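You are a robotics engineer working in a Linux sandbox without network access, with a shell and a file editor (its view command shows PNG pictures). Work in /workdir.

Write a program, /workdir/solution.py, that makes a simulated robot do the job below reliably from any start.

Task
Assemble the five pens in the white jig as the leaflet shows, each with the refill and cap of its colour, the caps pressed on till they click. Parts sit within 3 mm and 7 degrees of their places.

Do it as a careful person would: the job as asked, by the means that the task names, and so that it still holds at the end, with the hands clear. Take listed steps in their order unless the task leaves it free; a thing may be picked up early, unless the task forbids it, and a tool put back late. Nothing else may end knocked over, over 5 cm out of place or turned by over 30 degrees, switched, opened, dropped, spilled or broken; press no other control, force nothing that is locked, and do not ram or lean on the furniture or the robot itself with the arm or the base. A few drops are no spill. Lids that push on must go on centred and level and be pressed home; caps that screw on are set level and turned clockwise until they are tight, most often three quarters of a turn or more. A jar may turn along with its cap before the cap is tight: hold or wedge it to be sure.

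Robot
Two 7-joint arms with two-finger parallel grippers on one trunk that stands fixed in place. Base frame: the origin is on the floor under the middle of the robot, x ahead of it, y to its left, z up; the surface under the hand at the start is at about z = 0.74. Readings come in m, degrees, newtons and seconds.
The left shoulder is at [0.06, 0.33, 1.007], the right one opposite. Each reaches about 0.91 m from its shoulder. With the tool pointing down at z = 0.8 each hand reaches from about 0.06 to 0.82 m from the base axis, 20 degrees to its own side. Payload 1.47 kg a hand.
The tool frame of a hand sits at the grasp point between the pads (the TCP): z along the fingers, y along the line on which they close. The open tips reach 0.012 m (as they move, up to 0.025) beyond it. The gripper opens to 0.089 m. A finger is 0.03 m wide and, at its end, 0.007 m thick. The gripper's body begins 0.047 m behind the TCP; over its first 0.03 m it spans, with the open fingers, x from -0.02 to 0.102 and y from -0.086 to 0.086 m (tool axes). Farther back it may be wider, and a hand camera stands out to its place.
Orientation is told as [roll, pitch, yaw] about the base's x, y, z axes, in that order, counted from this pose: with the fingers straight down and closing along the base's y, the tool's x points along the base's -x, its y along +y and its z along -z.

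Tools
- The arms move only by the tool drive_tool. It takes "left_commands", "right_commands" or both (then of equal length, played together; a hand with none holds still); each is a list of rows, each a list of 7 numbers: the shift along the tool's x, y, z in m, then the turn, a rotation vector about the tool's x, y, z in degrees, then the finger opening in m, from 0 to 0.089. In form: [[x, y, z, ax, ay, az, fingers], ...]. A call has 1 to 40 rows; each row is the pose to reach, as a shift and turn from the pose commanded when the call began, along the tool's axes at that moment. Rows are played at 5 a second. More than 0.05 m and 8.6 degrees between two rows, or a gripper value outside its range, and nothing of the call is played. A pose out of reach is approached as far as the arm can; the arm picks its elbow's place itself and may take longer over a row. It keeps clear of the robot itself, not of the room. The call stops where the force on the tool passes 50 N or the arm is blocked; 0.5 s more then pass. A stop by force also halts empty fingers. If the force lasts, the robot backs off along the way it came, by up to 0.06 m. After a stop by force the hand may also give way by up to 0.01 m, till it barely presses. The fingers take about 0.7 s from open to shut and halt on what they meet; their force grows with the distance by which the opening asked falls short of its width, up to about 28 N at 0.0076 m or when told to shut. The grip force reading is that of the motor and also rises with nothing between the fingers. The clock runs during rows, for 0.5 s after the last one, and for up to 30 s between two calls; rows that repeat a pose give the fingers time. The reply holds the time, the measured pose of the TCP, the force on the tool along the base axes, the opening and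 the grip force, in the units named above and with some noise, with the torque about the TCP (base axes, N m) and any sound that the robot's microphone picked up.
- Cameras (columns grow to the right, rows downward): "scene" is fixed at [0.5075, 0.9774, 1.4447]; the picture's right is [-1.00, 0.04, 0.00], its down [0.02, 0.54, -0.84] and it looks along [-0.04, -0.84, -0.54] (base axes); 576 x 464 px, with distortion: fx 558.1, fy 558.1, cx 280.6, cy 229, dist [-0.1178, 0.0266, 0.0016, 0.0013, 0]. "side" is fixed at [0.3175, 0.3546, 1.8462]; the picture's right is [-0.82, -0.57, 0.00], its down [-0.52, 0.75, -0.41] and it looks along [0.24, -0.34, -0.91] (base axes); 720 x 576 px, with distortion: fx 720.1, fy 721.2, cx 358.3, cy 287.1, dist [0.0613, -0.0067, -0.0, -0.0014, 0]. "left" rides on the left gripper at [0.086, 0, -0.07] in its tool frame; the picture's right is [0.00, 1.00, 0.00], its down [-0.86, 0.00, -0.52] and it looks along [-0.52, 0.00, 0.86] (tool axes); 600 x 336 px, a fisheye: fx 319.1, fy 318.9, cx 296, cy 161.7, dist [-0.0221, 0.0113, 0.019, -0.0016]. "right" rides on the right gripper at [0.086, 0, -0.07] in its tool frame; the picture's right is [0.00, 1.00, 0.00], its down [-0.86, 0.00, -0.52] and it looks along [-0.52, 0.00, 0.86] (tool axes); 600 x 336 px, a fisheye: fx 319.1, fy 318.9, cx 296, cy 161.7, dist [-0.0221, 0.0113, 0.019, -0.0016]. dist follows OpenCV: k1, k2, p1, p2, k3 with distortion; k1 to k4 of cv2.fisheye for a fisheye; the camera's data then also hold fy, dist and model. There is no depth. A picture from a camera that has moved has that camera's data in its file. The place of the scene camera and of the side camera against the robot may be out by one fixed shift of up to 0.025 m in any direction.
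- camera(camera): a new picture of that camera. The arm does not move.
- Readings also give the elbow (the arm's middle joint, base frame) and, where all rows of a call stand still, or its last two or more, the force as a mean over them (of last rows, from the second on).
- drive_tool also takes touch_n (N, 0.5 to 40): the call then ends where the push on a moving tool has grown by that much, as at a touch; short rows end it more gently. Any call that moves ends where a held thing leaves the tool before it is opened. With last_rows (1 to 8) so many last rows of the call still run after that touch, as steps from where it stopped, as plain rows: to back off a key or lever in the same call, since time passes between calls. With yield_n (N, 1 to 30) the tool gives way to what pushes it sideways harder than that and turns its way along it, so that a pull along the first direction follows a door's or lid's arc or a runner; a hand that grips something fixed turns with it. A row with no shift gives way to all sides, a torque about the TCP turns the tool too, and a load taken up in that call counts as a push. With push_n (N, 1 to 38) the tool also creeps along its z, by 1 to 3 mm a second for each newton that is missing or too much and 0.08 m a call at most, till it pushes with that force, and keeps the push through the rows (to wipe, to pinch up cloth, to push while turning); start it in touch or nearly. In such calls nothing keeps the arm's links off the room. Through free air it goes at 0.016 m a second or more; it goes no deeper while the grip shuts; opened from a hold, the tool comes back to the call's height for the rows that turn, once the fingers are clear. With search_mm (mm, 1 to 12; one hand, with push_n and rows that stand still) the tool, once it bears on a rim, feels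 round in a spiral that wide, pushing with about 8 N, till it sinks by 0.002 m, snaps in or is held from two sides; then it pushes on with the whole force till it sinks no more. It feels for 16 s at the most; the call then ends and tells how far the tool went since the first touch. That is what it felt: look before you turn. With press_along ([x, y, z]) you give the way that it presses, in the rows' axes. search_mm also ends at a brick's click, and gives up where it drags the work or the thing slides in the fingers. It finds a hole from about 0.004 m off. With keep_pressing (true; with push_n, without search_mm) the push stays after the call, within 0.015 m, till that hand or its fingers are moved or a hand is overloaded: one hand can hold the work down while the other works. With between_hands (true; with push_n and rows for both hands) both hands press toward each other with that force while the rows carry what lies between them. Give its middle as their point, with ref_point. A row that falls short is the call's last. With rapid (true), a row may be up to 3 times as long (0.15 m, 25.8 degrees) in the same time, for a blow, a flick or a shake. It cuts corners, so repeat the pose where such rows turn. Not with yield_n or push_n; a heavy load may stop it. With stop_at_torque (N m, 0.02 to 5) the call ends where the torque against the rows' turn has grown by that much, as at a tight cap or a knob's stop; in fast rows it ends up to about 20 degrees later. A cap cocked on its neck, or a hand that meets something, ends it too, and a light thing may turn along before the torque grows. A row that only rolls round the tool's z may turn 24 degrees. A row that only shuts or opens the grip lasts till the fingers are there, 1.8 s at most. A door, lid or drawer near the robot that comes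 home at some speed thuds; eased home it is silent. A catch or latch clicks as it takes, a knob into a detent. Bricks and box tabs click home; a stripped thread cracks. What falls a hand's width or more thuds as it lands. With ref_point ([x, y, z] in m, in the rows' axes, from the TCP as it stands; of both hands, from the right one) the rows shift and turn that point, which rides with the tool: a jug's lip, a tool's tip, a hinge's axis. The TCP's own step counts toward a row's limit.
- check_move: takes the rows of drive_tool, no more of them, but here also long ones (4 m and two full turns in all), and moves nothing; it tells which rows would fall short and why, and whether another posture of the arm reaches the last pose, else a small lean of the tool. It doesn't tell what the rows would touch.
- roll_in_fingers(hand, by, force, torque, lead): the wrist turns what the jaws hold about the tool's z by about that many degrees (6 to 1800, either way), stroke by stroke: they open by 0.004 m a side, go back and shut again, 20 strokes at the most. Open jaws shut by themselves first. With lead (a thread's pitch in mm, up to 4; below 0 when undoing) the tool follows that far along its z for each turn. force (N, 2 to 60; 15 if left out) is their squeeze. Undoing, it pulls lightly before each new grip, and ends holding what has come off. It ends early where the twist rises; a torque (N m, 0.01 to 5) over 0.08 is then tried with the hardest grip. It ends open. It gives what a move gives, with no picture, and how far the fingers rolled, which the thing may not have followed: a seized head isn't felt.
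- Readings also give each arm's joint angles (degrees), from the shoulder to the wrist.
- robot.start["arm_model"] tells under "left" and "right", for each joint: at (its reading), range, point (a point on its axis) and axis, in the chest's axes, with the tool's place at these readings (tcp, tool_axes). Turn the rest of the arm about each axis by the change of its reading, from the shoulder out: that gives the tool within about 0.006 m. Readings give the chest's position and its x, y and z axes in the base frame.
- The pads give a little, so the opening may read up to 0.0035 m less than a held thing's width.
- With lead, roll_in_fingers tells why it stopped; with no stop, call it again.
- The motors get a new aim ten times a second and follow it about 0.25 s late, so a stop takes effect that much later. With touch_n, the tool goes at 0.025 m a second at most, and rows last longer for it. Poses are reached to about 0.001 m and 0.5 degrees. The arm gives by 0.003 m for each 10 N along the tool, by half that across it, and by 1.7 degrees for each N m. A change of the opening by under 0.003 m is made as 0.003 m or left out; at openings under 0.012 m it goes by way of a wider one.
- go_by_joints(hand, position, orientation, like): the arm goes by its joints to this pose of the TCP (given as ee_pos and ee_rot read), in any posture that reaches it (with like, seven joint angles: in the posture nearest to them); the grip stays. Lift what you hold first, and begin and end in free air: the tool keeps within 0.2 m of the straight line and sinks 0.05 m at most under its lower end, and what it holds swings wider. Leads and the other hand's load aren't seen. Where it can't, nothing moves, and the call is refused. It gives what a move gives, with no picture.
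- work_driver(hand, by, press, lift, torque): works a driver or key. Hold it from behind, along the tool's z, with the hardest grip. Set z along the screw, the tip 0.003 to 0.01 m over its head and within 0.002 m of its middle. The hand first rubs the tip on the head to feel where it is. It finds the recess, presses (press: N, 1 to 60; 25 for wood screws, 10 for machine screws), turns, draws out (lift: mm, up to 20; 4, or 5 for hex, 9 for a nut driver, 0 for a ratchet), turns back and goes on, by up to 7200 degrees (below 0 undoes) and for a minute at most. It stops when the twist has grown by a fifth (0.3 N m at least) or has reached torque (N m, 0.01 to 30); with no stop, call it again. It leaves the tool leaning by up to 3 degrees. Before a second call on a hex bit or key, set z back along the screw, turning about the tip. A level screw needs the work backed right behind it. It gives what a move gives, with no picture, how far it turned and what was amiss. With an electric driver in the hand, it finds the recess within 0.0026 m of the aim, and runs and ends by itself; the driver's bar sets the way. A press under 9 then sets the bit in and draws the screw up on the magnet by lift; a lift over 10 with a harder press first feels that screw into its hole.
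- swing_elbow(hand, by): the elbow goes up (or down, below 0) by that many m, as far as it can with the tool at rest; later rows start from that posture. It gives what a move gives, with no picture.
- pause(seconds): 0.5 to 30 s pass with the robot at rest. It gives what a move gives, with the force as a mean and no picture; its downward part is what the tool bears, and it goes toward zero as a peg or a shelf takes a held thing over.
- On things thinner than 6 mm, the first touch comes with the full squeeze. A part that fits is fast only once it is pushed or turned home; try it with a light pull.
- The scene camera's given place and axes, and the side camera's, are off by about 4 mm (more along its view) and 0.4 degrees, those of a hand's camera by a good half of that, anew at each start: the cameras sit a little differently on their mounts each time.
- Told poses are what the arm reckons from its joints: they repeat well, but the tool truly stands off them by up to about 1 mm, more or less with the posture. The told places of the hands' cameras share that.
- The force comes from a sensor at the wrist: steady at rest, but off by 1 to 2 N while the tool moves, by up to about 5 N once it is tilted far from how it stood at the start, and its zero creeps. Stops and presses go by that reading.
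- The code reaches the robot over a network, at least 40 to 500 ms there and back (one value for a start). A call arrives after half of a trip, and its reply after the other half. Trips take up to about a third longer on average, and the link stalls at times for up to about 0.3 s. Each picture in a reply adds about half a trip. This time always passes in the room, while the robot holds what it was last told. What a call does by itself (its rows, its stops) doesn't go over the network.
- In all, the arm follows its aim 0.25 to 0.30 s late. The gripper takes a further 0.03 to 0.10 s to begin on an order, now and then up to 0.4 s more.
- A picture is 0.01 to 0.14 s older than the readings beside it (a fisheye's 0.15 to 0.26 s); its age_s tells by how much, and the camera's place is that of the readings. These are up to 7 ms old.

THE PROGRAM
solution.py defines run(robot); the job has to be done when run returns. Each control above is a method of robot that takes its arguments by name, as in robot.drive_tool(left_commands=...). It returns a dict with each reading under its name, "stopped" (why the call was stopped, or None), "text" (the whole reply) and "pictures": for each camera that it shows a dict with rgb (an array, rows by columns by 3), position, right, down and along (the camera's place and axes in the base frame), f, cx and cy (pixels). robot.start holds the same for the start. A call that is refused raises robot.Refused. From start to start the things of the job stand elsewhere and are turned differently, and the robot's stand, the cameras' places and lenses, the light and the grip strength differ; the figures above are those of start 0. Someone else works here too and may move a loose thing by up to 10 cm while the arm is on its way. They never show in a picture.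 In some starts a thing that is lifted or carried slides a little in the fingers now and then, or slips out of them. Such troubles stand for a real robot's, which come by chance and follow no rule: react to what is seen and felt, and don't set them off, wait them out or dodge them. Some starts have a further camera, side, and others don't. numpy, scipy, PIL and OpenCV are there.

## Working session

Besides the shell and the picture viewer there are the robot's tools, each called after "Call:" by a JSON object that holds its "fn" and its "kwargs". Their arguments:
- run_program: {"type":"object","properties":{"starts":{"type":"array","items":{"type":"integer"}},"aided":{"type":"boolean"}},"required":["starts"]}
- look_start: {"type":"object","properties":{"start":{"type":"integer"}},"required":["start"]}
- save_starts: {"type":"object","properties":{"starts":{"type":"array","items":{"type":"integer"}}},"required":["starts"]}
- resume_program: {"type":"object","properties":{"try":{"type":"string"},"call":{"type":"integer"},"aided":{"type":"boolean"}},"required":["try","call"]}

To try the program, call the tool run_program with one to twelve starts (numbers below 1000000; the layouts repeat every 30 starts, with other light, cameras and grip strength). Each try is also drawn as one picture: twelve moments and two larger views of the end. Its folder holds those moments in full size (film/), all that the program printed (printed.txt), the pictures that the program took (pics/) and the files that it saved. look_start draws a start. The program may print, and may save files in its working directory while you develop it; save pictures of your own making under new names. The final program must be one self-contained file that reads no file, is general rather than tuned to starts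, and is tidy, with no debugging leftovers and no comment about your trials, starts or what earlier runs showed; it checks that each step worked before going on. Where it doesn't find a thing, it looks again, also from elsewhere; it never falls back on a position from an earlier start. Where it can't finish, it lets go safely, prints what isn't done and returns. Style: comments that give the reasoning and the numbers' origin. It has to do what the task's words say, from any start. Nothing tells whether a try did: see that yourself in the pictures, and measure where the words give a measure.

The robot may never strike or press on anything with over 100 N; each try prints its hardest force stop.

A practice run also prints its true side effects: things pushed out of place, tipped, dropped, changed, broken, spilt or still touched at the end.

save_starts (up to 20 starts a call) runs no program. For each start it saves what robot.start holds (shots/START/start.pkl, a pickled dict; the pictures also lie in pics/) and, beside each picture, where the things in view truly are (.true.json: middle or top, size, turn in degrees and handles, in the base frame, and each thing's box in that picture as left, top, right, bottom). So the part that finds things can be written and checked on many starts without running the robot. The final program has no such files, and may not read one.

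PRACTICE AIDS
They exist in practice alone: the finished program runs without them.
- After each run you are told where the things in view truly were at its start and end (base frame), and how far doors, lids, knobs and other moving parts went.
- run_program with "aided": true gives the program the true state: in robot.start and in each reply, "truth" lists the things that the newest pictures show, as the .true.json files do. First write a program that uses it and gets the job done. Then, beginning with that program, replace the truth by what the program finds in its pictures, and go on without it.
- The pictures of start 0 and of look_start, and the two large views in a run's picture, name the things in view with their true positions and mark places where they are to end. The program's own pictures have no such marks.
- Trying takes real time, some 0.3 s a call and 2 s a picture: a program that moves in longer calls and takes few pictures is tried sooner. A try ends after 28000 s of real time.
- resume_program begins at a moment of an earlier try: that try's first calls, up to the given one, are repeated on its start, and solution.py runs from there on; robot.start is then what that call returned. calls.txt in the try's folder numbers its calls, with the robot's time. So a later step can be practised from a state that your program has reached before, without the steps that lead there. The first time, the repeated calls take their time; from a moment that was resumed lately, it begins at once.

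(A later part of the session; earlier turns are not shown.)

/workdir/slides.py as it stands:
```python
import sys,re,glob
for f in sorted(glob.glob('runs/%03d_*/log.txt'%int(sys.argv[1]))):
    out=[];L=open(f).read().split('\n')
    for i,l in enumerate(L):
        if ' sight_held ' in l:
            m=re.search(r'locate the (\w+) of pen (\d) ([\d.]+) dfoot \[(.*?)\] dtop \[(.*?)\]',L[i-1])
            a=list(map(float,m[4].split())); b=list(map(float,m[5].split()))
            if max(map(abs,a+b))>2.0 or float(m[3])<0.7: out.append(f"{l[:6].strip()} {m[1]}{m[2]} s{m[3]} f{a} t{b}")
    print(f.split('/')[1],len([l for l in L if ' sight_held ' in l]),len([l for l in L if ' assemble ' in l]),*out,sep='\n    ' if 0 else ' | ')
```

```bash
cd /workdir; cat src/e_work.py src/z_dev.py; cat dv.py sv.py raw.py
```

```text
# ---------------------------------------------------------------- the work
# A hold is how a part lies in the fingers: its foot and its axis in the tool frame.
Hold = namedtuple("Hold", "foot axis")
GAP = 10 * MM                       # the fingers open this much wider than a part
HOVER = 25 * MM                     # a part is looked at this far above what it goes onto

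# What a part has to pass first on its way down, and what stands highest while it is carried.
ENTRY = {BARREL: JIG_TOP, REFILL: NECK_TOP, RING: REFILL_TOP, CAP: REFILL_TOP}
HIGHEST = {BARREL: REFILL.stored + REFILL.length, REFILL: REFILL_TOP, RING: REFILL_TOP,
           CAP: CAP.seated + CAP.length}


def planned_hold(kind, lean):
    """The part upright through the middle of the pads, with the tool leaning outward."""
    axis = tool_axes(0, -lean, 0).T @ UP
    middle = (max(kind.tips, 0) + min(kind.length, kind.tips + 30 * MM)) / 2     # of what is gripped
    # The corner of the pad on the camera's side is the hand's lowest point.
    corner = np.array([15 * MM, 0, FINGERTIP])
    depth = (middle - kind.tips + corner @ axis) / axis[2]
    return Hold(depth * UP - middle * axis, axis)


def carrying(hold, foot, yaw):
    """The tool's pose that holds the part upright with its foot at this place."""
    axes = tool_axes(0, np.degrees(np.arctan2(hold.axis[0], -hold.axis[2])), yaw)
    return foot - axes @ hold.foot, axes


class Cell:
    """The work place: the robot, the jig and racks, and what has been set so far."""

    def __init__(self, robot):
        self.robot, self.reading = robot, robot.start
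        self.left, self.right = Hand(self, "left"), Hand(self, "right")
        self.rack = None
        self.built = []             # the parts that are in the jig

    def in_pen(self, kind, pen):
        return next((part for part in self.built if part.kind is kind and part.pen == pen), None)

    # ---- finding things

    def search(self, hand, find, spots, what):
        """Look down on the table from one spot after the other until find(view) gives something."""
        hand.rise(0.98)
        hand.asked = WIDE
        for x, y, height in spots:
            place = np.array([x, y, height])
            axes = tool_axes(0, 0, min(hand.bearing(place) - 10, 0))
            hand.go(hand.within_reach(place, axes), axes)
            view = hand.look()
            found = find(view)
            if found:
                return found, view
        raise Trouble(f"{what} is nowhere to be seen")

    def calibrate(self, hand):
        """Find the jig, then the camera's true place on the hand from views of it all round."""
        spots = [(x, hand.side * y, 1.02) for x in (0.53, 0.62, 0.43) for y in (0.04, -0.08, 0.16)]
        jig, _ = self.search(hand, Jig.find, spots, "the jig")
        yaw = hand.bearing(jig.middle) - 8
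        low = hand.within_reach(level(jig.middle, 0.92) - 0.02 * turn(yaw)[:, 0], tool_axes(0, 0, yaw))
        # Turns on the spot show the tool's axis; height and lean tell shift from tilt.
        poses = [(low, tool_axes(0, 0, yaw - swing)) for swing in (0, 45, 90)]
        poses += [(low + 0.09 * UP - 0.03 * turn(yaw)[:, 0], tool_axes(0, 0, yaw - 20)),
                  (low - 0.03 * UP, tool_axes(0, -25, yaw)), (low - 0.03 * UP, tool_axes(0, 0, yaw))]
        views = []
        for position, axes in poses:
            hand.go(hand.within_reach(position, axes), axes)
            views.append(hand.look())
        # The told mount is a few mm out, so the jig is first fitted to each view by itself.
        seen = [jig.moved(*fit(lambda values: (jig.moved(*values).outlines(view), ()), [4 * MM, 4 * MM, 1])[0])
                for view in views]
        mount, jig = self.adjust(views, seen)

        def trace(values):
            moved = jig.moved(*values[6:])
            return [line for view in views for line in moved.outlines(view.mounted(mount + values[:6]))], ()

        values, support = fit(trace, [2 * MM] * 3 + [0.3] * 3 + [2 * MM] * 2 + [0.5], search=False)
        if support < 0.7:
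            raise Trouble(f"the {hand.name} camera's views of the jig do not agree")
        hand.mount, hand.jig = mount + values[:6], jig.moved(*values[6:])
        view = views[0].mounted(hand.mount)
        white = [hand.jig.dot(pen) + PITCH / 2 * LEFT for pen in range(1, PENS)]
        hand.gain = view.gain = 150 / np.median(view.lookup(view.raw, view.project(np.array(white)),
                                                            cv2.INTER_LINEAR), axis=0)
        return view.colours(view.project(np.array([hand.jig.dot(pen) for pen in range(PENS)])))

    @staticmethod
    def adjust(views, seen):
        """The mount and the one jig that explain where the jig appeared in each view."""
        def spots(jig):
            return np.array([place(pen) for place in (jig.hole, jig.dot) for pen in range(PENS)])

        def misfit(values):
            points = spots(seen[0].moved(*values[6:]))
            return np.concatenate([(view.mounted(values[:6]).project(points) - view.project(spots(jig))).ravel()
                                   for view, jig in zip(views, seen)] + [values / spread])

        spread = np.array([3 * MM] * 3 + [0.3] * 3 + [5 * MM] * 2 + [1])
        values = least_squares(misfit, np.zeros(9), x_scale=spread, loss="soft_l1").x
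        return values[:6], seen[0].moved(*values[6:])

    def find_rack(self, hand):
        """Search for the rack, nearest to its last known place first; then look at it closely."""
        rack = self.rack
        spots = [(x, hand.side * y, 1.04) for y in (0.22, 0.34, 0.10) for x in (0.50, 0.62, 0.38)]
        if rack.middle[0]:
            spots.insert(0, (rack.middle[0] - 0.06, rack.middle[1], 1.04))
        self.search(hand, rack.find, spots, "the rack")
        # Seen from aside of the rows, the parts do not hide each other.
        yaw = min(rack.yaw - 45, hand.bearing(rack.middle) - 10)
        axes = tool_axes(0, 0, yaw)
        hand.go(hand.within_reach(level(rack.middle, 0.96) - 0.02 * turn(yaw)[:, 0], axes), axes)
        view = hand.look()
        if not (rack.follow(view) or rack.find(view)):
            raise Trouble("the rack is lost again")
        return view

    def read_colours(self, view, dots):
        """Give each barrel, refill and cap the pen whose dot has its colour."""
        for kind in (BARREL, REFILL, CAP):
            parts = [part for part in self.rack.parts if part.kind is kind]
            if not parts:
                continue
            paints = [part.paint(view, self.rack.parts) for part in parts]
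            if min(map(len, paints)) < 4:
                raise Trouble(f"a {kind.name} is hidden")
            unlike = np.array([[np.linalg.norm(chroma(np.median(paint, axis=0)) - chroma(dot)) for dot in dots]
                               for paint in paints])
            for row, pen in zip(*linear_sum_assignment(unlike)):
                if unlike[row].argmin() != pen:
                    raise Trouble(f"the colour of a {kind.name} is unclear")
                colour = chroma(dots[pen])
                parts[row].pen = pen
                parts[row].tint = unit(colour) if np.linalg.norm(colour) > 0.15 else DARK

    # ---- planning

    def clearance(self, hand, points, but):
        """The least distance from these points to the table, the blocks and the standing parts."""
        least = points[:, 2].min() - TABLE
        for middle, yaw, size in ((self.rack.middle, self.rack.yaw, RACK_SIZE),
                                  (hand.jig.middle - DOT_OFFSET / 2 * AHEAD, hand.jig.yaw, JIG_SIZE)):
            local = (points - middle) @ turn(yaw)
            beside = (np.abs(local[:, :2]) - np.array(size) / 2).max(axis=1)
            least = min(least, np.maximum(beside, local[:, 2]).min())
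        for part in self.rack.parts + self.built:
            if not but(part):
                beside = np.linalg.norm(points[:, :2] - part.top[:2], axis=1) - part.kind.width / 2
                least = min(least, np.maximum(beside, points[:, 2] - part.top[2]).min())
        return least

    def cost(self, hand, part, hold, foot, yaw, but):
        """How awkward it is to hold the part at this place with this yaw."""
        position, axes = carrying(hold, foot, yaw)
        high = position + (self.carry_height(part.kind) - foot[2]) * UP
        strain = hand.stretch(high, axes) - REACH
        # The last joint ends where the yaw passes the arm's bearing; the elbow then has to swing.
        twist = yaw - hand.bearing(foot) + 8
        if strain > 10 * MM or twist > 42:
            return np.inf
        room = self.clearance(hand, position + hand_points(part.kind.width + GAP) @ axes.T, but)
        return (max(strain, 0) / MM * 5 + max(twist, 0) * 0.3 + abs(twist + 10) * 0.02
                + max(4 - room / MM, 0) * 8 + max(8 - room / MM, 0) * 0.5)

    @staticmethod
    def carry_height(kind):
        return HIGHEST[kind] + HOVER

    def plan(self, hand, part):
        """The lean for the grip, the yaw at the rack and the yaw at the jig."""
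        seat = level(hand.jig.hole(part.pen), part.kind.seated)
        yaws = np.arange(-130, 61, 5)
        best = (np.inf,)
        for lean in range(0, 36, 4):
            if lean * 0.4 > best[0]:
                break
            hold = planned_hold(part.kind, lean)
            if part.kind is CAP:
                # The clip points along the rack, and has to point away from the dot. Both yaws
                # are thus off by the same angle; past 25 degrees the clip would meet a pad.
                takes, puts = (block.yaw + np.arange(-25, 26, 5) for block in (self.rack, hand.jig))
            else:
                takes = puts = yaws
            take = np.array([self.cost(hand, part, hold, part.foot, yaw, lambda other: other is part)
                             for yaw in takes])
            put = np.array([self.cost(hand, part, hold, seat, yaw,
                                      lambda other: other is part or (other in self.built and other.pen == part.pen))
                            for yaw in puts])
            if part.kind is CAP:
                take = put = (take + put + np.abs(puts - hand.jig.yaw) * 0.1) / 2
            best = min(best, (take.min() + put.min() + lean * 0.4, lean, takes[take.argmin()], puts[put.argmin()]))
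        if not np.isfinite(best[0]):
            raise Trouble(f"{part} is out of reach")
        return best[1:]

    # ---- picking

    def sight_in_rack(self, hand, part):
        """Measure the part in a new picture. False if the rack is no longer where it was."""
        view = hand.look()
        return self.rack.follow(view) and part.locate(view, swaying(0.3 * MM, 1.5 * MM), self.rack.parts) > SEEN

    def pick(self, hand, part):
        """Take the part from its rack. Returns its hold and the yaw to set it down with."""
        kind = part.kind
        for _ in range(4):
            lean, take, put = self.plan(hand, part)
            hold = planned_hold(kind, lean)
            position, axes = carrying(hold, part.foot, take)
            above = position + (kind.length - kind.tips + 15 * MM) * UP
            over = level(position, max(above[2], HIGHEST[kind] + HOVER + FINGERTIP))
            hand.asked = kind.width + GAP
            hand.go(above, axes, via=[(level(hand.position, max(hand.position[2], over[2])), hand.axes), (over, axes)])
            if self.sight_in_rack(hand, part):
                position, axes = carrying(hold, level(part.at(min(kind.tips + 12 * MM, kind.length)), part.foot[2]), take)
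                hand.go(level(position, above[2]), axes, precise=True)
                touched = hand.follow([(position, axes)], 5 * MM, touch_n=4)
                # The rack may have been moved meanwhile, so the fingers shut only on what is seen between them.
                before = part.top
                if not touched and self.sight_in_rack(hand, part) and np.linalg.norm(part.top - before) < 3 * MM:
                    hand.grip(0)
                    if abs(hand.opening - kind.width) < 2 * MM:
                        self.rack.parts.remove(part)
                        self.rack.taken.append(part)
                        flat = [1, 0, 1]    # the pads centre it
                        return Hold(flat * (hand.axes.T @ (part.foot - hand.position)),
                                    unit(flat * (hand.axes.T @ part.axis))), put
                    hand.grip(kind.width + GAP)
            self.find_rack(hand)
        raise Trouble(f"{part} could not be gripped")

    # ---- setting

    def sight_pen(self, hand, view, pen, held=()):
        """Measure the hole of a pen and what stands in it. Returns the hole's middle."""
        filled = [part.pen for part in self.built]
        around = self.built + list(held)
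        values, support = fit(lambda values: (hand.jig.moved(*values, 0).outlines(view, filled), around), [MM, MM])
        hole = hand.jig.moved(*values * (support > SEEN), 0).hole(pen)
        barrel, refill, ring = (self.in_pen(kind, pen) for kind in (BARREL, REFILL, RING))
        if barrel:
            # A barrel rocks in its hole, and a refill leans on the neck.
            barrel.foot, barrel.axis = level(hole, BARREL.seated), UP
        if ring:                    # it hides most of the barrel, and rides on it with 1 mm of play
            ring.foot, ring.axis = level(hole, RING.seated), UP
            if ring.locate(view, shifting(1.5 * MM), around) < SEEN:
                raise Trouble(f"{ring} is not seen on its barrel")
            barrel.axis = unit(ring.foot - barrel.foot)
            barrel.locate(view, swaying(0.5 * MM, 0.7 * MM), around)
        elif barrel and barrel.locate(view, swaying(0.7 * MM, 1.5 * MM), around) < SEEN:
            raise Trouble(f"{barrel} is not seen in the jig")
        if refill:
            refill.foot, refill.axis = barrel.at(REFILL.seated - BARREL.seated), barrel.axis
            if refill.locate(view, swaying(0.7 * MM, 3 * MM), around) < SEEN:
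                raise Trouble(f"{refill} is not seen in its barrel")
        return hole

    def sight_held(self, hand, view, part, hold, bumped):
        """Measure how the part lies in the fingers now.

        One camera cannot tell every motion from every other. But a part slides
        downward, by its weight, and a bump turns it about where it is gripped.
        """
        part.foot, part.axis, part.sunk = hand.position + hand.axes @ hold.foot, hand.axes @ hold.axis, -np.inf
        side, length = hand.axes[:, 1], part.kind.length
        across = np.cross(side, part.axis)
        pivot = (max((hold.foot[2] - FINGERTIP) / -hold.axis[2], 0) + length) / 2
        swing = np.radians(4 if bumped else 1) * across
        modes = [(6 * MM * UP, 6 * MM * UP), (-pivot * swing, (length - pivot) * swing),
                 (0.5 * MM * across, 0.5 * MM * across), (0.4 * MM * side, 0.4 * MM * side),
                 (0.005 * length * side, 0 * UP)]
        if part.locate(view, modes) < SEEN:
            raise Trouble(f"{part} is not seen in the fingers")
        return Hold(hand.axes.T @ (part.foot - hand.position), hand.axes.T @ part.axis)

    def way_in(self, part, hole):
        """The way of the part's foot, from above what it has to pass down to its seat."""
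        kind = part.kind
        if kind is BARREL:
            return [level(hole, JIG_TOP + 10 * MM), level(hole, kind.seated - 2 * MM)]
        neck = self.in_pen(BARREL, part.pen).top
        if kind is REFILL:
            return [neck + 10 * MM * UP, neck - 20 * MM * UP, level(hole, kind.seated - 2 * MM)]
        # Ring and cap first catch the leaning refill's top, then draw it to the barrel's axis.
        top = self.in_pen(REFILL, part.pen).top
        catch = level(0.8 * top + 0.2 * neck, REFILL_TOP)
        return [catch + 10 * MM * UP, catch - 6 * MM * UP, neck + 8 * MM * UP, level(neck, kind.seated - 2 * MM)]

    def set_down(self, hand, part, hold, yaw):
        """Carry the part to its pen and lower it to its seat. Returns the hole's middle and the hold."""
        kind = part.kind
        hole = hand.jig.hole(part.pen)
        high = self.carry_height(kind)
        hand.rise(hand.position[2] + high - kind.stored)
        via = [carrying(hold, level(hole, high), yaw)]
        for attempt in range(7):
            hand.go(*carrying(hold, level(hole, ENTRY[kind] + HOVER), yaw), via=via, step=30 * MM)
            via = []
            if abs(hand.opening - kind.width) > 2 * MM:
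                raise Trouble(f"{part} has left the fingers")
            view = hand.look()
            hold = self.sight_held(hand, view, part, hold, attempt > 0)
            hole = self.sight_pen(hand, view, part.pen, [part])
            # After two misses the aim itself is in doubt, so the tries go round it.
            aside = turn(100 * attempt)[:, 0] * (1.2 * MM if attempt > 1 else 0)
            poses = [carrying(hold, foot + aside, yaw) for foot in self.way_in(part, hole)]
            hand.go(*poses[0], precise=True)
            hand.follow(poses[1:], 3 * MM, touch_n=4)
            short = (hand.position + hand.axes @ hold.foot)[2] - kind.seated
            if short < 4 * MM:
                return hole, hold
            hand.rise(poses[0][0][2], 10 * MM)
        raise Trouble(f"{part} does not go into its place")

    def nudge(self, hand, position, axes, down):
        """A step down or up that also takes back how far the arm has given way sideways."""
        hand.drive([hand.row(level(position, hand.position[2] - down), axes)] * 2)
        return self.reading.get("heard") == "snap"

    def press(self, hand, position, axes, limit):
        """Push down in steps of about 2 N till the click or this force; then take the load off."""
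        zero, start, clicked = hand.load, hand.position[2], False
        for _ in range(25):
            clicked = self.nudge(hand, position, axes, 2 * MM)
            if clicked or hand.load - zero > limit or start - hand.position[2] > 8 * MM:
                break
        for _ in range(6):
            if hand.load - zero < 2:
                break
            clicked |= self.nudge(hand, position, axes, -min(0.6 * (hand.load - zero), 6) * MM)
        return clicked

    def assemble(self, hand, part):
        kind = part.kind
        hold, yaw = self.pick(hand, part)
        hole, hold = self.set_down(hand, part, hold, yaw)
        upright = carrying(hold, level(hole, kind.seated), yaw)
        if kind is CAP:
            if not self.press(hand, *upright, 30):
                raise Trouble(f"{part} did not click")
        if kind is not REFILL:
            hand.follow([(level(upright[0], hand.position[2]), upright[1])])
        hand.grip(kind.width + GAP)
        hand.rise(max(kind.seated + kind.length, ENTRY[kind]) + 15 * MM + FINGERTIP)
        part.foot, part.axis = level(hole, kind.seated), UP
        part.sunk = {BARREL: JIG_TOP, REFILL: NECK_TOP}.get(kind, 0) - kind.seated
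        self.built.append(part)
        view = hand.look()
        if kind is not CAP:
            self.sight_pen(hand, view, part.pen)
        elif part.locate(view, swaying(MM, 2 * MM), self.built) < SEEN:
            raise Trouble(f"{part} is not on its seat")

    def work(self, hand, rack):
        """Set all the parts of one rack, kind by kind, the nearest first."""
        self.rack = rack
        dots = self.calibrate(hand)
        self.read_colours(self.find_rack(hand), dots)
        for part in list(rack.parts):
            self.assemble(hand, part)
        hand.park()


def run(robot):
    cell = Cell(robot)
    try:
        cell.right.park()
        cell.left.park()
        cell.work(cell.left, Rack((BARREL, REFILL), TABLE + 36 * MM))
        cell.work(cell.right, Rack((RING, CAP), TABLE + 14 * MM))
    except Trouble as trouble:
        print("Not finished:", trouble)


# ======== development hooks (not part of the final program)
import pickle, time, traceback, functools
np.set_printoptions(suppress=True)
_N=[0]; _CELL=[None]; _TRUTH=[None]
def _f(v):
    if isinstance(v,Hold): return f"foot {np.round(v.foot*1000,1)} lean {np.degrees(np.arctan2(-v.axis[0],-v.axis[2])):.1f} side {np.degrees(v.axis[1]):.1f}"
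    if isinstance(v,tuple): return '('+', '.join(_f(a) for a in v)+')'
    if isinstance(v,np.ndarray): return str(v.round(4)).replace('\n','')
    if isinstance(v,View): return 'view'
    if isinstance(v,float): return '%.4g'%v
    return str(v)
_LOG=open('log.txt','w')
def _log(*a): print('%6.1f'%_CELL[0].reading['time_s'],*a,file=_LOG,flush=True)
_init=Cell.__init__
def _i(self,robot): _init(self,robot); _CELL[0]=self
Cell.__init__=_i
def _look(self):
    r=self.cell.robot.camera(camera=self.name); picture=r['pictures'][self.name]; _TRUTH[0]=r.get('truth')
    view=View(picture,self.position,self.axes,self.opening,self.mount,self.gain)
    if self.gain is None: self.gain=view.gain=110/np.median(view.raw[view.free>0],axis=0)
    _N[0]+=1
    def pl(ps): return [(p.kind.name,p.slot,p.pen,p.foot,p.axis,p.sunk,p.tint) for p in ps]
    c=self.cell
    pickle.dump(dict(picture=picture,position=self.position,axes=self.axes,opening=self.opening,mount=self.mount,gain=self.gain,truth=r.get('truth'),hand=self.name,
        jig=self.jig and (*self.jig.middle[:2],self.jig.yaw),built=pl(c.built),rack=c.rack and (c.rack.pose,c.rack.middle[2],pl(c.rack.parts))),open('v%03d.pkl'%_N[0],'wb'))
    _log('   look',_N[0],_f(self.position),self.read('ee_rot'))
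    return view
Hand.look=_look
_drive=Hand.drive
def _d(self,rows,**g):
    s=_drive(self,rows,**g); r=self.cell.reading
    _log('   drive' if s or g or r.get('heard') or abs(self.load)>3 else '     .',len(rows),g,_f(self.position),self.read('ee_rot'),'F',self.read('contact_force'),'op',self.opening,'J',self.read('joint angles'),(s or '')[:70],r.get('heard') or '')
    return s
Hand.drive=_d
_loc=Part.locate
def _l(self,view,modes,others=(),**k):
    f,t=self.foot,self.top; s=_loc(self,view,modes,others,**k); e=''
    for th in _TRUTH[0] or []:
        if self.kind.name in th['name'] and 'centre' in th and np.linalg.norm(np.array(th['centre'])-self.at(self.kind.length/2))<0.015:
            e=f"true-est {np.round((np.array(th['centre'])-self.at(self.kind.length/2))*1000,1)} tilt {th['tilt']}"
    _log('   locate',self,'%.2f'%s,'dfoot',np.round((self.foot-f)*1000,1),'dtop',np.round((self.top-t)*1000,1),'tilt %.1f'%np.degrees(np.arccos(self.axis[2])),e)
    return s
Part.locate=_l
def _wrap(cls,name,after=None):
    f=getattr(cls,name)
    def g(self,*a,**k):
        r=f(self,*a,**k); _log(name,*[str(x) for x in a if isinstance(x,Part)],'->',_f(r),after(self,*a) if after else ''); return r
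    setattr(cls,name,g)
for n in ('plan','pick','sight_held','set_down','press','assemble'): _wrap(Cell,n)
_wrap(Cell,'calibrate',lambda s,h:(_f(h.mount),_f(h.jig.middle),_f(h.jig.yaw),_f(h.gain)))
_wrap(Cell,'read_colours',lambda s,*a:[int(p.pen) for p in s.rack.parts])
_wrap(Rack,'find',lambda s,*a:_f(s.pose)); _wrap(Rack,'follow',lambda s,*a:_f(s.pose))
_ti=Trouble.__init__
def _t(self,*a): _ti(self,*a); _log('TROUBLE',*a); print('TROUBLE',_N[0],*a); _log(_CELL[0].reading['text'][:1500] if 'reach' in a[0] else '')
Trouble.__init__=_t
# dev helpers: load the sources, make views from pickles, draw overlays
import glob,pickle,sys,os
_src=''.join(open(f).read() for f in sorted(glob.glob('/workdir/src/[a-y]_*.py')))
exec(compile(_src,'core','exec'))
def oldview(f,mount=None,gain=None):
    r=pickle.load(open(f,'rb')); n,p=list(r['pictures'].items())[0]
    A=np.array([p['right'],p['down'],p['along']]); T=np.array([[0,1,0],[-0.857,0,-0.515],[-0.515,0,0.857]])
    U,_,V=np.linalg.svd(A.T@T); R=U@V; pos=np.array(p['position'])-R@[0.086,0,-0.07]
    op=r['r'][n+'_opening'] if 'r' in r else 0.014
    if mount is None:
        mount=np.load('/workdir/tmp/m%s.npy'%n[0].upper()); mount[3:]=np.degrees(mount[3:])
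    v=View(p,pos,R,op,mount,np.ones(3) if gain is None else gain); v.rgb=p['rgb']; v.truth=r.get('truth'); return v
def overlay(v,outlines,parts=(),sc=3,box=None,mask=True):
    im=(255*(v.rgb[...,::-1]/255.)**0.75).astype(np.uint8); im=cv2.resize(im,None,fx=sc,fy=sc,interpolation=cv2.INTER_CUBIC)
    if mask:
        for c in cv2.findContours(1-v.free,cv2.RETR_LIST,cv2.CHAIN_APPROX_SIMPLE)[0]: cv2.polylines(im,[(c*sc+sc//2).astype(np.int32)],True,(255,255,0),1)
    if outlines:
        e=Edges(outlines,parts)
        if len(e.pixels):
            o,w=e.measure(2.0)
            for p,a,b in zip(e.pixels,o,w):
                cv2.circle(im,tuple(np.round(((p+0.5)*sc-0.5)*8).astype(int)),8,(0,255,0) if abs(a)<1.2 and b>0.3 else (255,0,255),-1,cv2.LINE_AA,3)
    if box: im=im[box[1]*sc:box[3]*sc,box[0]*sc:box[2]*sc]
    return im
def sheet(ims,out='/workdir/tmp/a.png',W=1900):
    w=max(i.shape[1] for i in ims); h=max(i.shape[0] for i in ims)
    nc=max(1,min(len(ims),W//w)); nr=-(-len(ims)//nc); S=np.zeros((nr*h,nc*w,3),np.uint8)
    for k,i in enumerate(ims): S[k//nc*h:k//nc*h+i.shape[0],k%nc*w:k%nc*w+i.shape[1]]=i
    cv2.imwrite(out,S)
KINDS={k.name:k for k in (BARREL,REFILL,RING,CAP)}
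def _parts(l):
    o=[]
    for n,slot,pen,foot,axis,sunk,tint in l:
        p=Part(KINDS[n],slot); p.pen,p.foot,p.axis,p.sunk,p.tint=pen,foot,axis,sunk,tint; o.append(p)
    return o
def rv(run,n,start='*'):
    d=pickle.load(open(glob.glob('/workdir/runs/%03d_start%s/v%03d.pkl'%(run,start,n))[0],'rb'))
    v=View(d['picture'],d['position'],d['axes'],d['opening'],d['mount'],d['gain']); v.rgb=d['picture']['rgb']; v.truth=d['truth']; v.d=d
    v.built=_parts(d['built']); v.jig=d['jig'] and Jig(*d['jig']); v.rack=None
    if d['rack']:
        v.rack=Rack((),d['rack'][1]); v.rack.put(*d['rack'][0]); v.rack.parts=_parts(d['rack'][2]); have={(p.kind.name,p.slot) for p in v.rack.parts}; v.rack.taken=[Part(k,i) for k in ((BARREL,REFILL) if d['rack'][1]>0.76 else ()) for i in range(5) if (k.name,i) not in have]
    return v
# sv.py run scale box n n n : show views with the model known before the look
from dv import *
run=int(sys.argv[1]); sc=int(sys.argv[2]); box=tuple(map(int,sys.argv[3].split(','))) if ',' in sys.argv[3] else None
ims=[]
for a in sys.argv[4:]:
    raw=a.endswith('r'); n=int(a.rstrip('r'))
    v=rv(run,n); ps=v.built+(v.rack.parts if v.rack and v.rack.middle[0] else [])
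    ol=[l for p in v.built for l in p.outlines(v)]+(v.rack.outlines(v) if v.rack and v.rack.middle[0] else [])
    im=overlay(v,[] if raw else ol,ps,sc,box,mask=not raw).copy(); cv2.putText(im,str(n),(5,20),0,0.7,(0,255,255),2); ims.append(im)
sheet(ims)
# raw.py run:start scale box n n n
from dv import *
run,st=sys.argv[1].split(':'); sc=float(sys.argv[2]); box=tuple(map(int,sys.argv[3].split(','))) if ',' in sys.argv[3] else (0,0,600,336)
ims=[]
for a in sys.argv[4:]:
    s,n=a.split(':') if ':' in a else (st,a)
    v=rv(int(run),int(n),s); im=(255*(v.rgb[box[1]:box[3],box[0]:box[2],::-1]/255.)**0.75).astype(np.uint8)
    im=cv2.resize(im,None,fx=sc,fy=sc,interpolation=cv2.INTER_CUBIC); cv2.putText(im,a,(5,20),0,0.7,(0,255,255),2); ims.append(im)
sheet(ims)
```

```bash
cd /workdir; ls runs | tail -20; nproc; free -g; cat exp/e2.py; grep -h EXP runs/018_start1/log.txt | cut -c1-260
```

```text
014_start7
015_start7
016_start0
016_start1
016_start13
016_start17
016_start2
016_start26
016_start28
016_start3
016_start4
016_start5
016_start6
016_start7
017_start2
017_start3
018_start1
018_start3
018_start4
018_start5
2
               total        used        free      shared  buff/cache   available
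Mem:               3           0           3           0           0           3
Swap:              0           0           0

def run(robot):
    c=Cell(robot); c.right.park(); c.left.park()
    rng=np.random.default_rng(int(abs(robot.start['left_ee_pos'][0])*1e4))
    pens=list(rng.permutation(5))
    for h,rack in ((c.left,Rack((BARREL,REFILL),TABLE+36*MM)),(c.right,Rack((RING,CAP),TABLE+14*MM))):
        c.rack=rack; dots=c.calibrate(h); c.read_colours(c.find_rack(h),dots)
        if h is c.left: todo=[p for p in rack.parts if (p.kind is BARREL)==(p.pen in pens[:3])]
        else: todo=[p for p in rack.parts if p.pen in (pens[:2] if p.kind is RING else (0,3,pens[4]))]
        for p in todo:
          try:
            hold,yaw=c.pick(h,p); hole=h.jig.hole(p.pen); high=c.carry_height(p.kind)
            h.rise(h.position[2]+high-p.kind.stored)
            if h.opening>0.002:
                front=hole[0]-0.08
                way=[level((front,h.jig.middle[1]+h.side*0.12),high),level((front,hole[1]),high),level(hole,high)]
                pts=[];a=level(p.foot,high)
                for b in way:
                    n=int(np.linalg.norm(b-a)/0.02)+1; pts+=[a+(b-a)*k/n for k in range(1,n+1)]; a=b
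                k=rng.integers(1,len(pts)); y0=h.read('ee_rot')[2]
                rows=[[*map(float,h.row(*carrying(hold,q,y0))),0.0 if i<k else 0.03] for i,q in enumerate(pts[:k+3])]
                c.reading=robot.drive_tool(**{h.name+'_commands':rows}); drop=pts[k]
            else: drop=p.foot
            h.asked=WIDE; n0=_N[0]+1
            for sw in (10,100,190,280):
                ax=tool_axes(0,0,h.bearing(drop)-sw); h.go(h.within_reach(level(drop,0.98),ax),ax); h.look()
            h.go(h.position,tool_axes(0,0,h.bearing(drop)-20),via=[(h.position,tool_axes(0,0,h.bearing(drop)-150))])
            _log('EXP',p.kind.name,p.pen,p.slot,'views',n0,'drop',_f(drop),[(t['name'],t['centre'],t['tilt']) for t in _TRUTH[0] if p.kind.name in t['name'] and (t['tilt']>4 or abs(t['centre'][2]-p.kind.stored-p.kind.length/2)>0.002)])
          except Trouble: h.grip(0.03); h.rise(0.98)
        h.park()
  74.3 EXP barrel 3 1 views 12 drop [0.5566 0.159  0.869 ] [('pen barrel', [0.556, 0.136, 0.747], 90)]
 115.8 EXP barrel 4 2 views 18 drop [0.5565 0.039  0.869 ] [('pen barrel', [0.556, 0.136, 0.747], 90), ('pen barrel', [0.553, -0.025, 0.747], 90)]
 155.9 EXP barrel 2 4 views 24 drop [0.5568 0.1133 0.869 ] [('pen barrel', [0.518, 0.119, 0.75], 96), ('pen barrel', [0.564, 0.135, 0.747], 90), ('pen barrel', [0.553, -0.025, 0.747], 90)]
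 193.9 EXP refill 0 1 views 30 drop [0.5772 0.159  0.887 ] [('pen refill', [0.546, 0.152, 0.751], 78)]
 231.7 EXP refill 1 4 views 36 drop [0.557 0.199 0.887] [('pen refill', [0.546, 0.152, 0.751], 78), ('pen refill', [0.49, 0.199, 0.743], 90)]
 304.0 EXP ring 2 2 views 51 drop [ 0.5574 -0.0394  0.887 ] [('centre ring', [0.588, -0.022, 0.744], 0)]
 342.1 EXP ring 4 4 views 57 drop [ 0.6891 -0.0833  0.887 ] [('centre ring', [0.588, -0.022, 0.744], 0), ('centre ring', [0.673, -0.082, 0.758], 0)]
 382.6 EXP cap 0 2 views 63 drop [0.5572 0.1206 0.91  ] [('pen cap', [0.503, 0.097, 0.746], 90)]
 424.0 EXP cap 1 3 views 69 drop [0.5573 0.1006 0.91  ] [('pen cap', [0.503, 0.097, 0.746], 90)]
 463.0 EXP cap 3 4 views 75 drop [ 0.6191 -0.0784  0.91  ] [('pen cap', [0.503, 0.097, 0.746], 90)]
```

View /workdir/start0/pics/000_side.png

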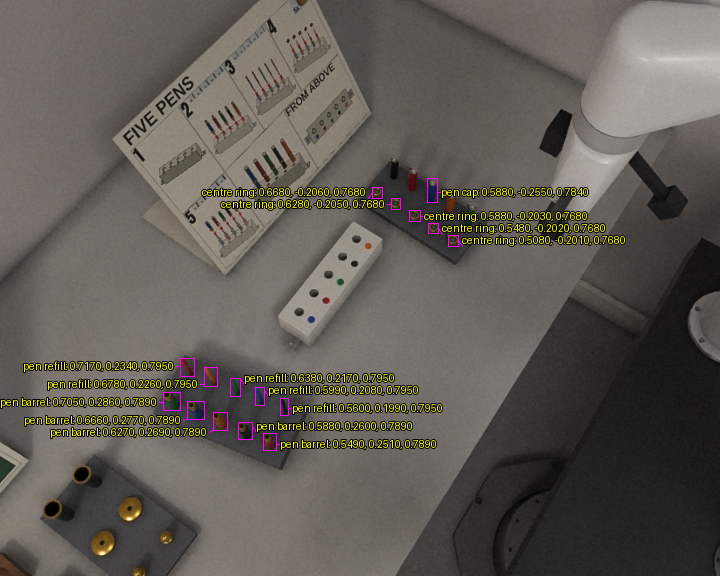

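```bash
cd /workdir; python3 raw.py 18:1 1.5 0,0,600,336 36 37 38 39 75 76
```

```text
(no output)
```

View /workdir/tmp/a.png

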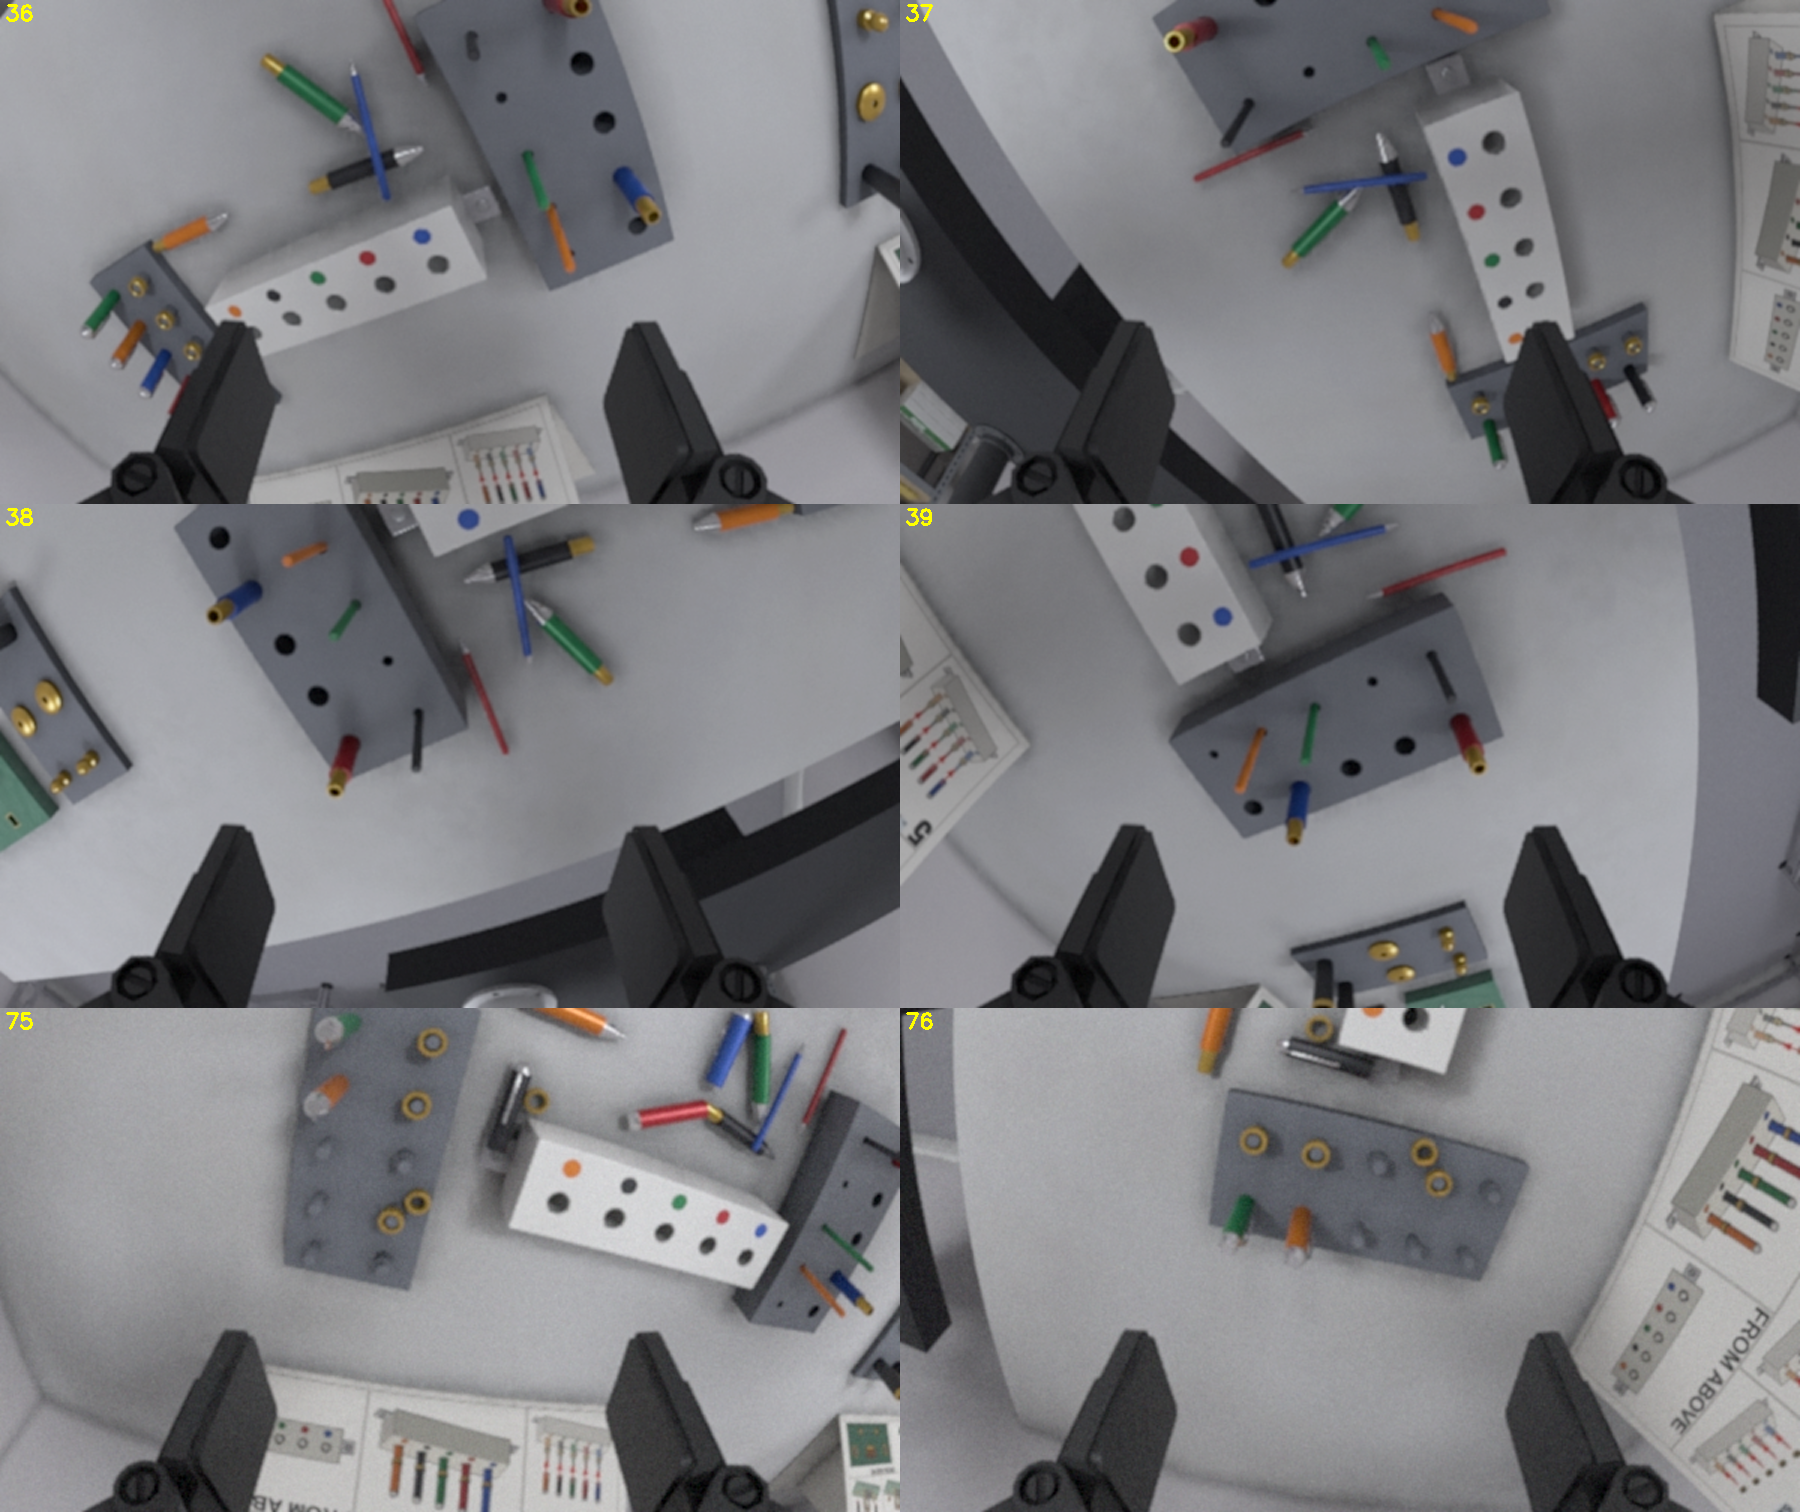

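```bash
cd /workdir; grep -H "left the tool" runs/016_start*/log.txt | cut -c1-250; echo; for s in 0 2 5 6 7 13 17 28; do echo == $s; grep -h TROUBLE runs/016_start$s/log.txt; done; ls runs/016_start5 | grep -v pkl; tail -c 1500 runs/016_start5/printed.txt; python3 slides.py 16 | cut -c1-200 | head -40
```

```text
runs/016_start0/log.txt: 178.5    drive 9 {} [0.7038 0.2848 0.9036] [-0.1, 0.0, -20.2] F [-0.4, -0.6, 0.4] op 0.0 J [9.2, 38.4, -7.7, 73.5, 5.2, 68.5, 161.0] stopped in row 5 (left hand): the held thing left the tool; the comman 
runs/016_start13/log.txt: 111.3    drive 15 {} [0.6525 0.0101 0.9432] [-0.2, -3.9, -44.9] F [-0.7, -0.9, 0.1] op 0.0 J [24.4, 40.8, 5.8, 63.8, -2.7, 71.9, 164.5] stopped in row 9 (left hand): the held thing left the tool; the comman thud
runs/016_start13/log.txt: 111.3 TROUBLE the left hand did not reach [ 0.638 -0.049  0.889]: stopped in row 9 (left hand): the held thing left the tool; the commanded pose is now the measured one
runs/016_start13/log.txt:stopped in row 9 (left hand): the held thing left the tool; the commanded pose is now the measured one
runs/016_start6/log.txt: 639.5    drive 15 {} [ 0.5515 -0.1787  0.9568] [-0.3, 0.4, -10.9] F [-0.2, -1.2, 0.5] op 0.0 J [3.4, 9.6, 14.7, 107.1, -2.8, 64.1, -149.9] stopped in row 4 (right hand): the held thing left the tool; the comma thud
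runs/016_start6/log.txt: 639.5 TROUBLE the right hand did not reach [0.537 0.061 0.933]: stopped in row 4 (right hand): the held thing left the tool; the commanded pose is now the measured one
runs/016_start6/log.txt:stopped in row 4 (right hand): the held thing left the tool; the commanded pose is now the measured one
runs/016_start7/log.txt: 226.5    drive 10 {} [0.531  0.0219 0.9259] [0.3, -8.3, -49.8] F [-0.4, -0.1, 0.6] op 0.0 J [26.5, 14.3, 6.5, 108.3, 0.8, 49.5, 162.4] stopped in row 5 (left hand): the held thing left the tool; the comman 

== 0
 182.2 TROUBLE the barrel of pen 3 has left the fingers
== 2
 332.9 TROUBLE the barrel of pen 2 is not seen in the jig
== 5
 567.8 TROUBLE the cap of pen 3 did not click
== 6
 639.5 TROUBLE the right hand did not reach [0.537 0.061 0.933]: stopped in row 4 (right hand): the held thing left the tool; the commanded pose is now the measured one
== 7
 228.9 TROUBLE the refill of pen 1 has left the fingers
== 13
 111.3 TROUBLE the left hand did not reach [ 0.638 -0.049  0.889]: stopped in row 9 (left hand): the held thing left the tool; the commanded pose is now the measured one
== 17
 676.9 TROUBLE the cap of pen 5 did not click
== 28
 227.0 TROUBLE the barrel of pen 4 is not seen in the jig
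calls.txt
film
film.png
log.txt
pics
printed.txt
solution.py
TROUBLE 82 the cap of pen 3 did not click
Not finished: the cap of pen 3 did not click
016_start0 | 4 | 4
016_start1 | 23 | 20 | 154.5 barrel5 s0.74 f[2.4, -2.7, -0.8] t[-0.7, 0.5, -1.0]
016_start13 | 2 | 2
016_start17 | 18 | 16 | 230.0 refill4 s1.00 f[0.6, -2.2, -12.4] t[-0.4, -0.1, -12.5]
016_start2 | 12 | 9 | 332.9 refill2 s0.81 f[6.6, -6.8, 1.6] t[-1.1, 0.9, 0.9]
016_start26 | 21 | 20
016_start28 | 7 | 5 | 227.0 refill4 s0.78 f[9.8, -13.8, 2.4] t[-0.9, 1.4, 0.7]
016_start3 | 20 | 20
016_start4 | 20 | 20
016_start5 | 17 | 15
016_start6 | 20 | 17 | 180.9 barrel3 s0.95 f[1.4, -2.3, -0.3] t[-0.7, 0.6, -0.4]
016_start7 | 6 | 6
```

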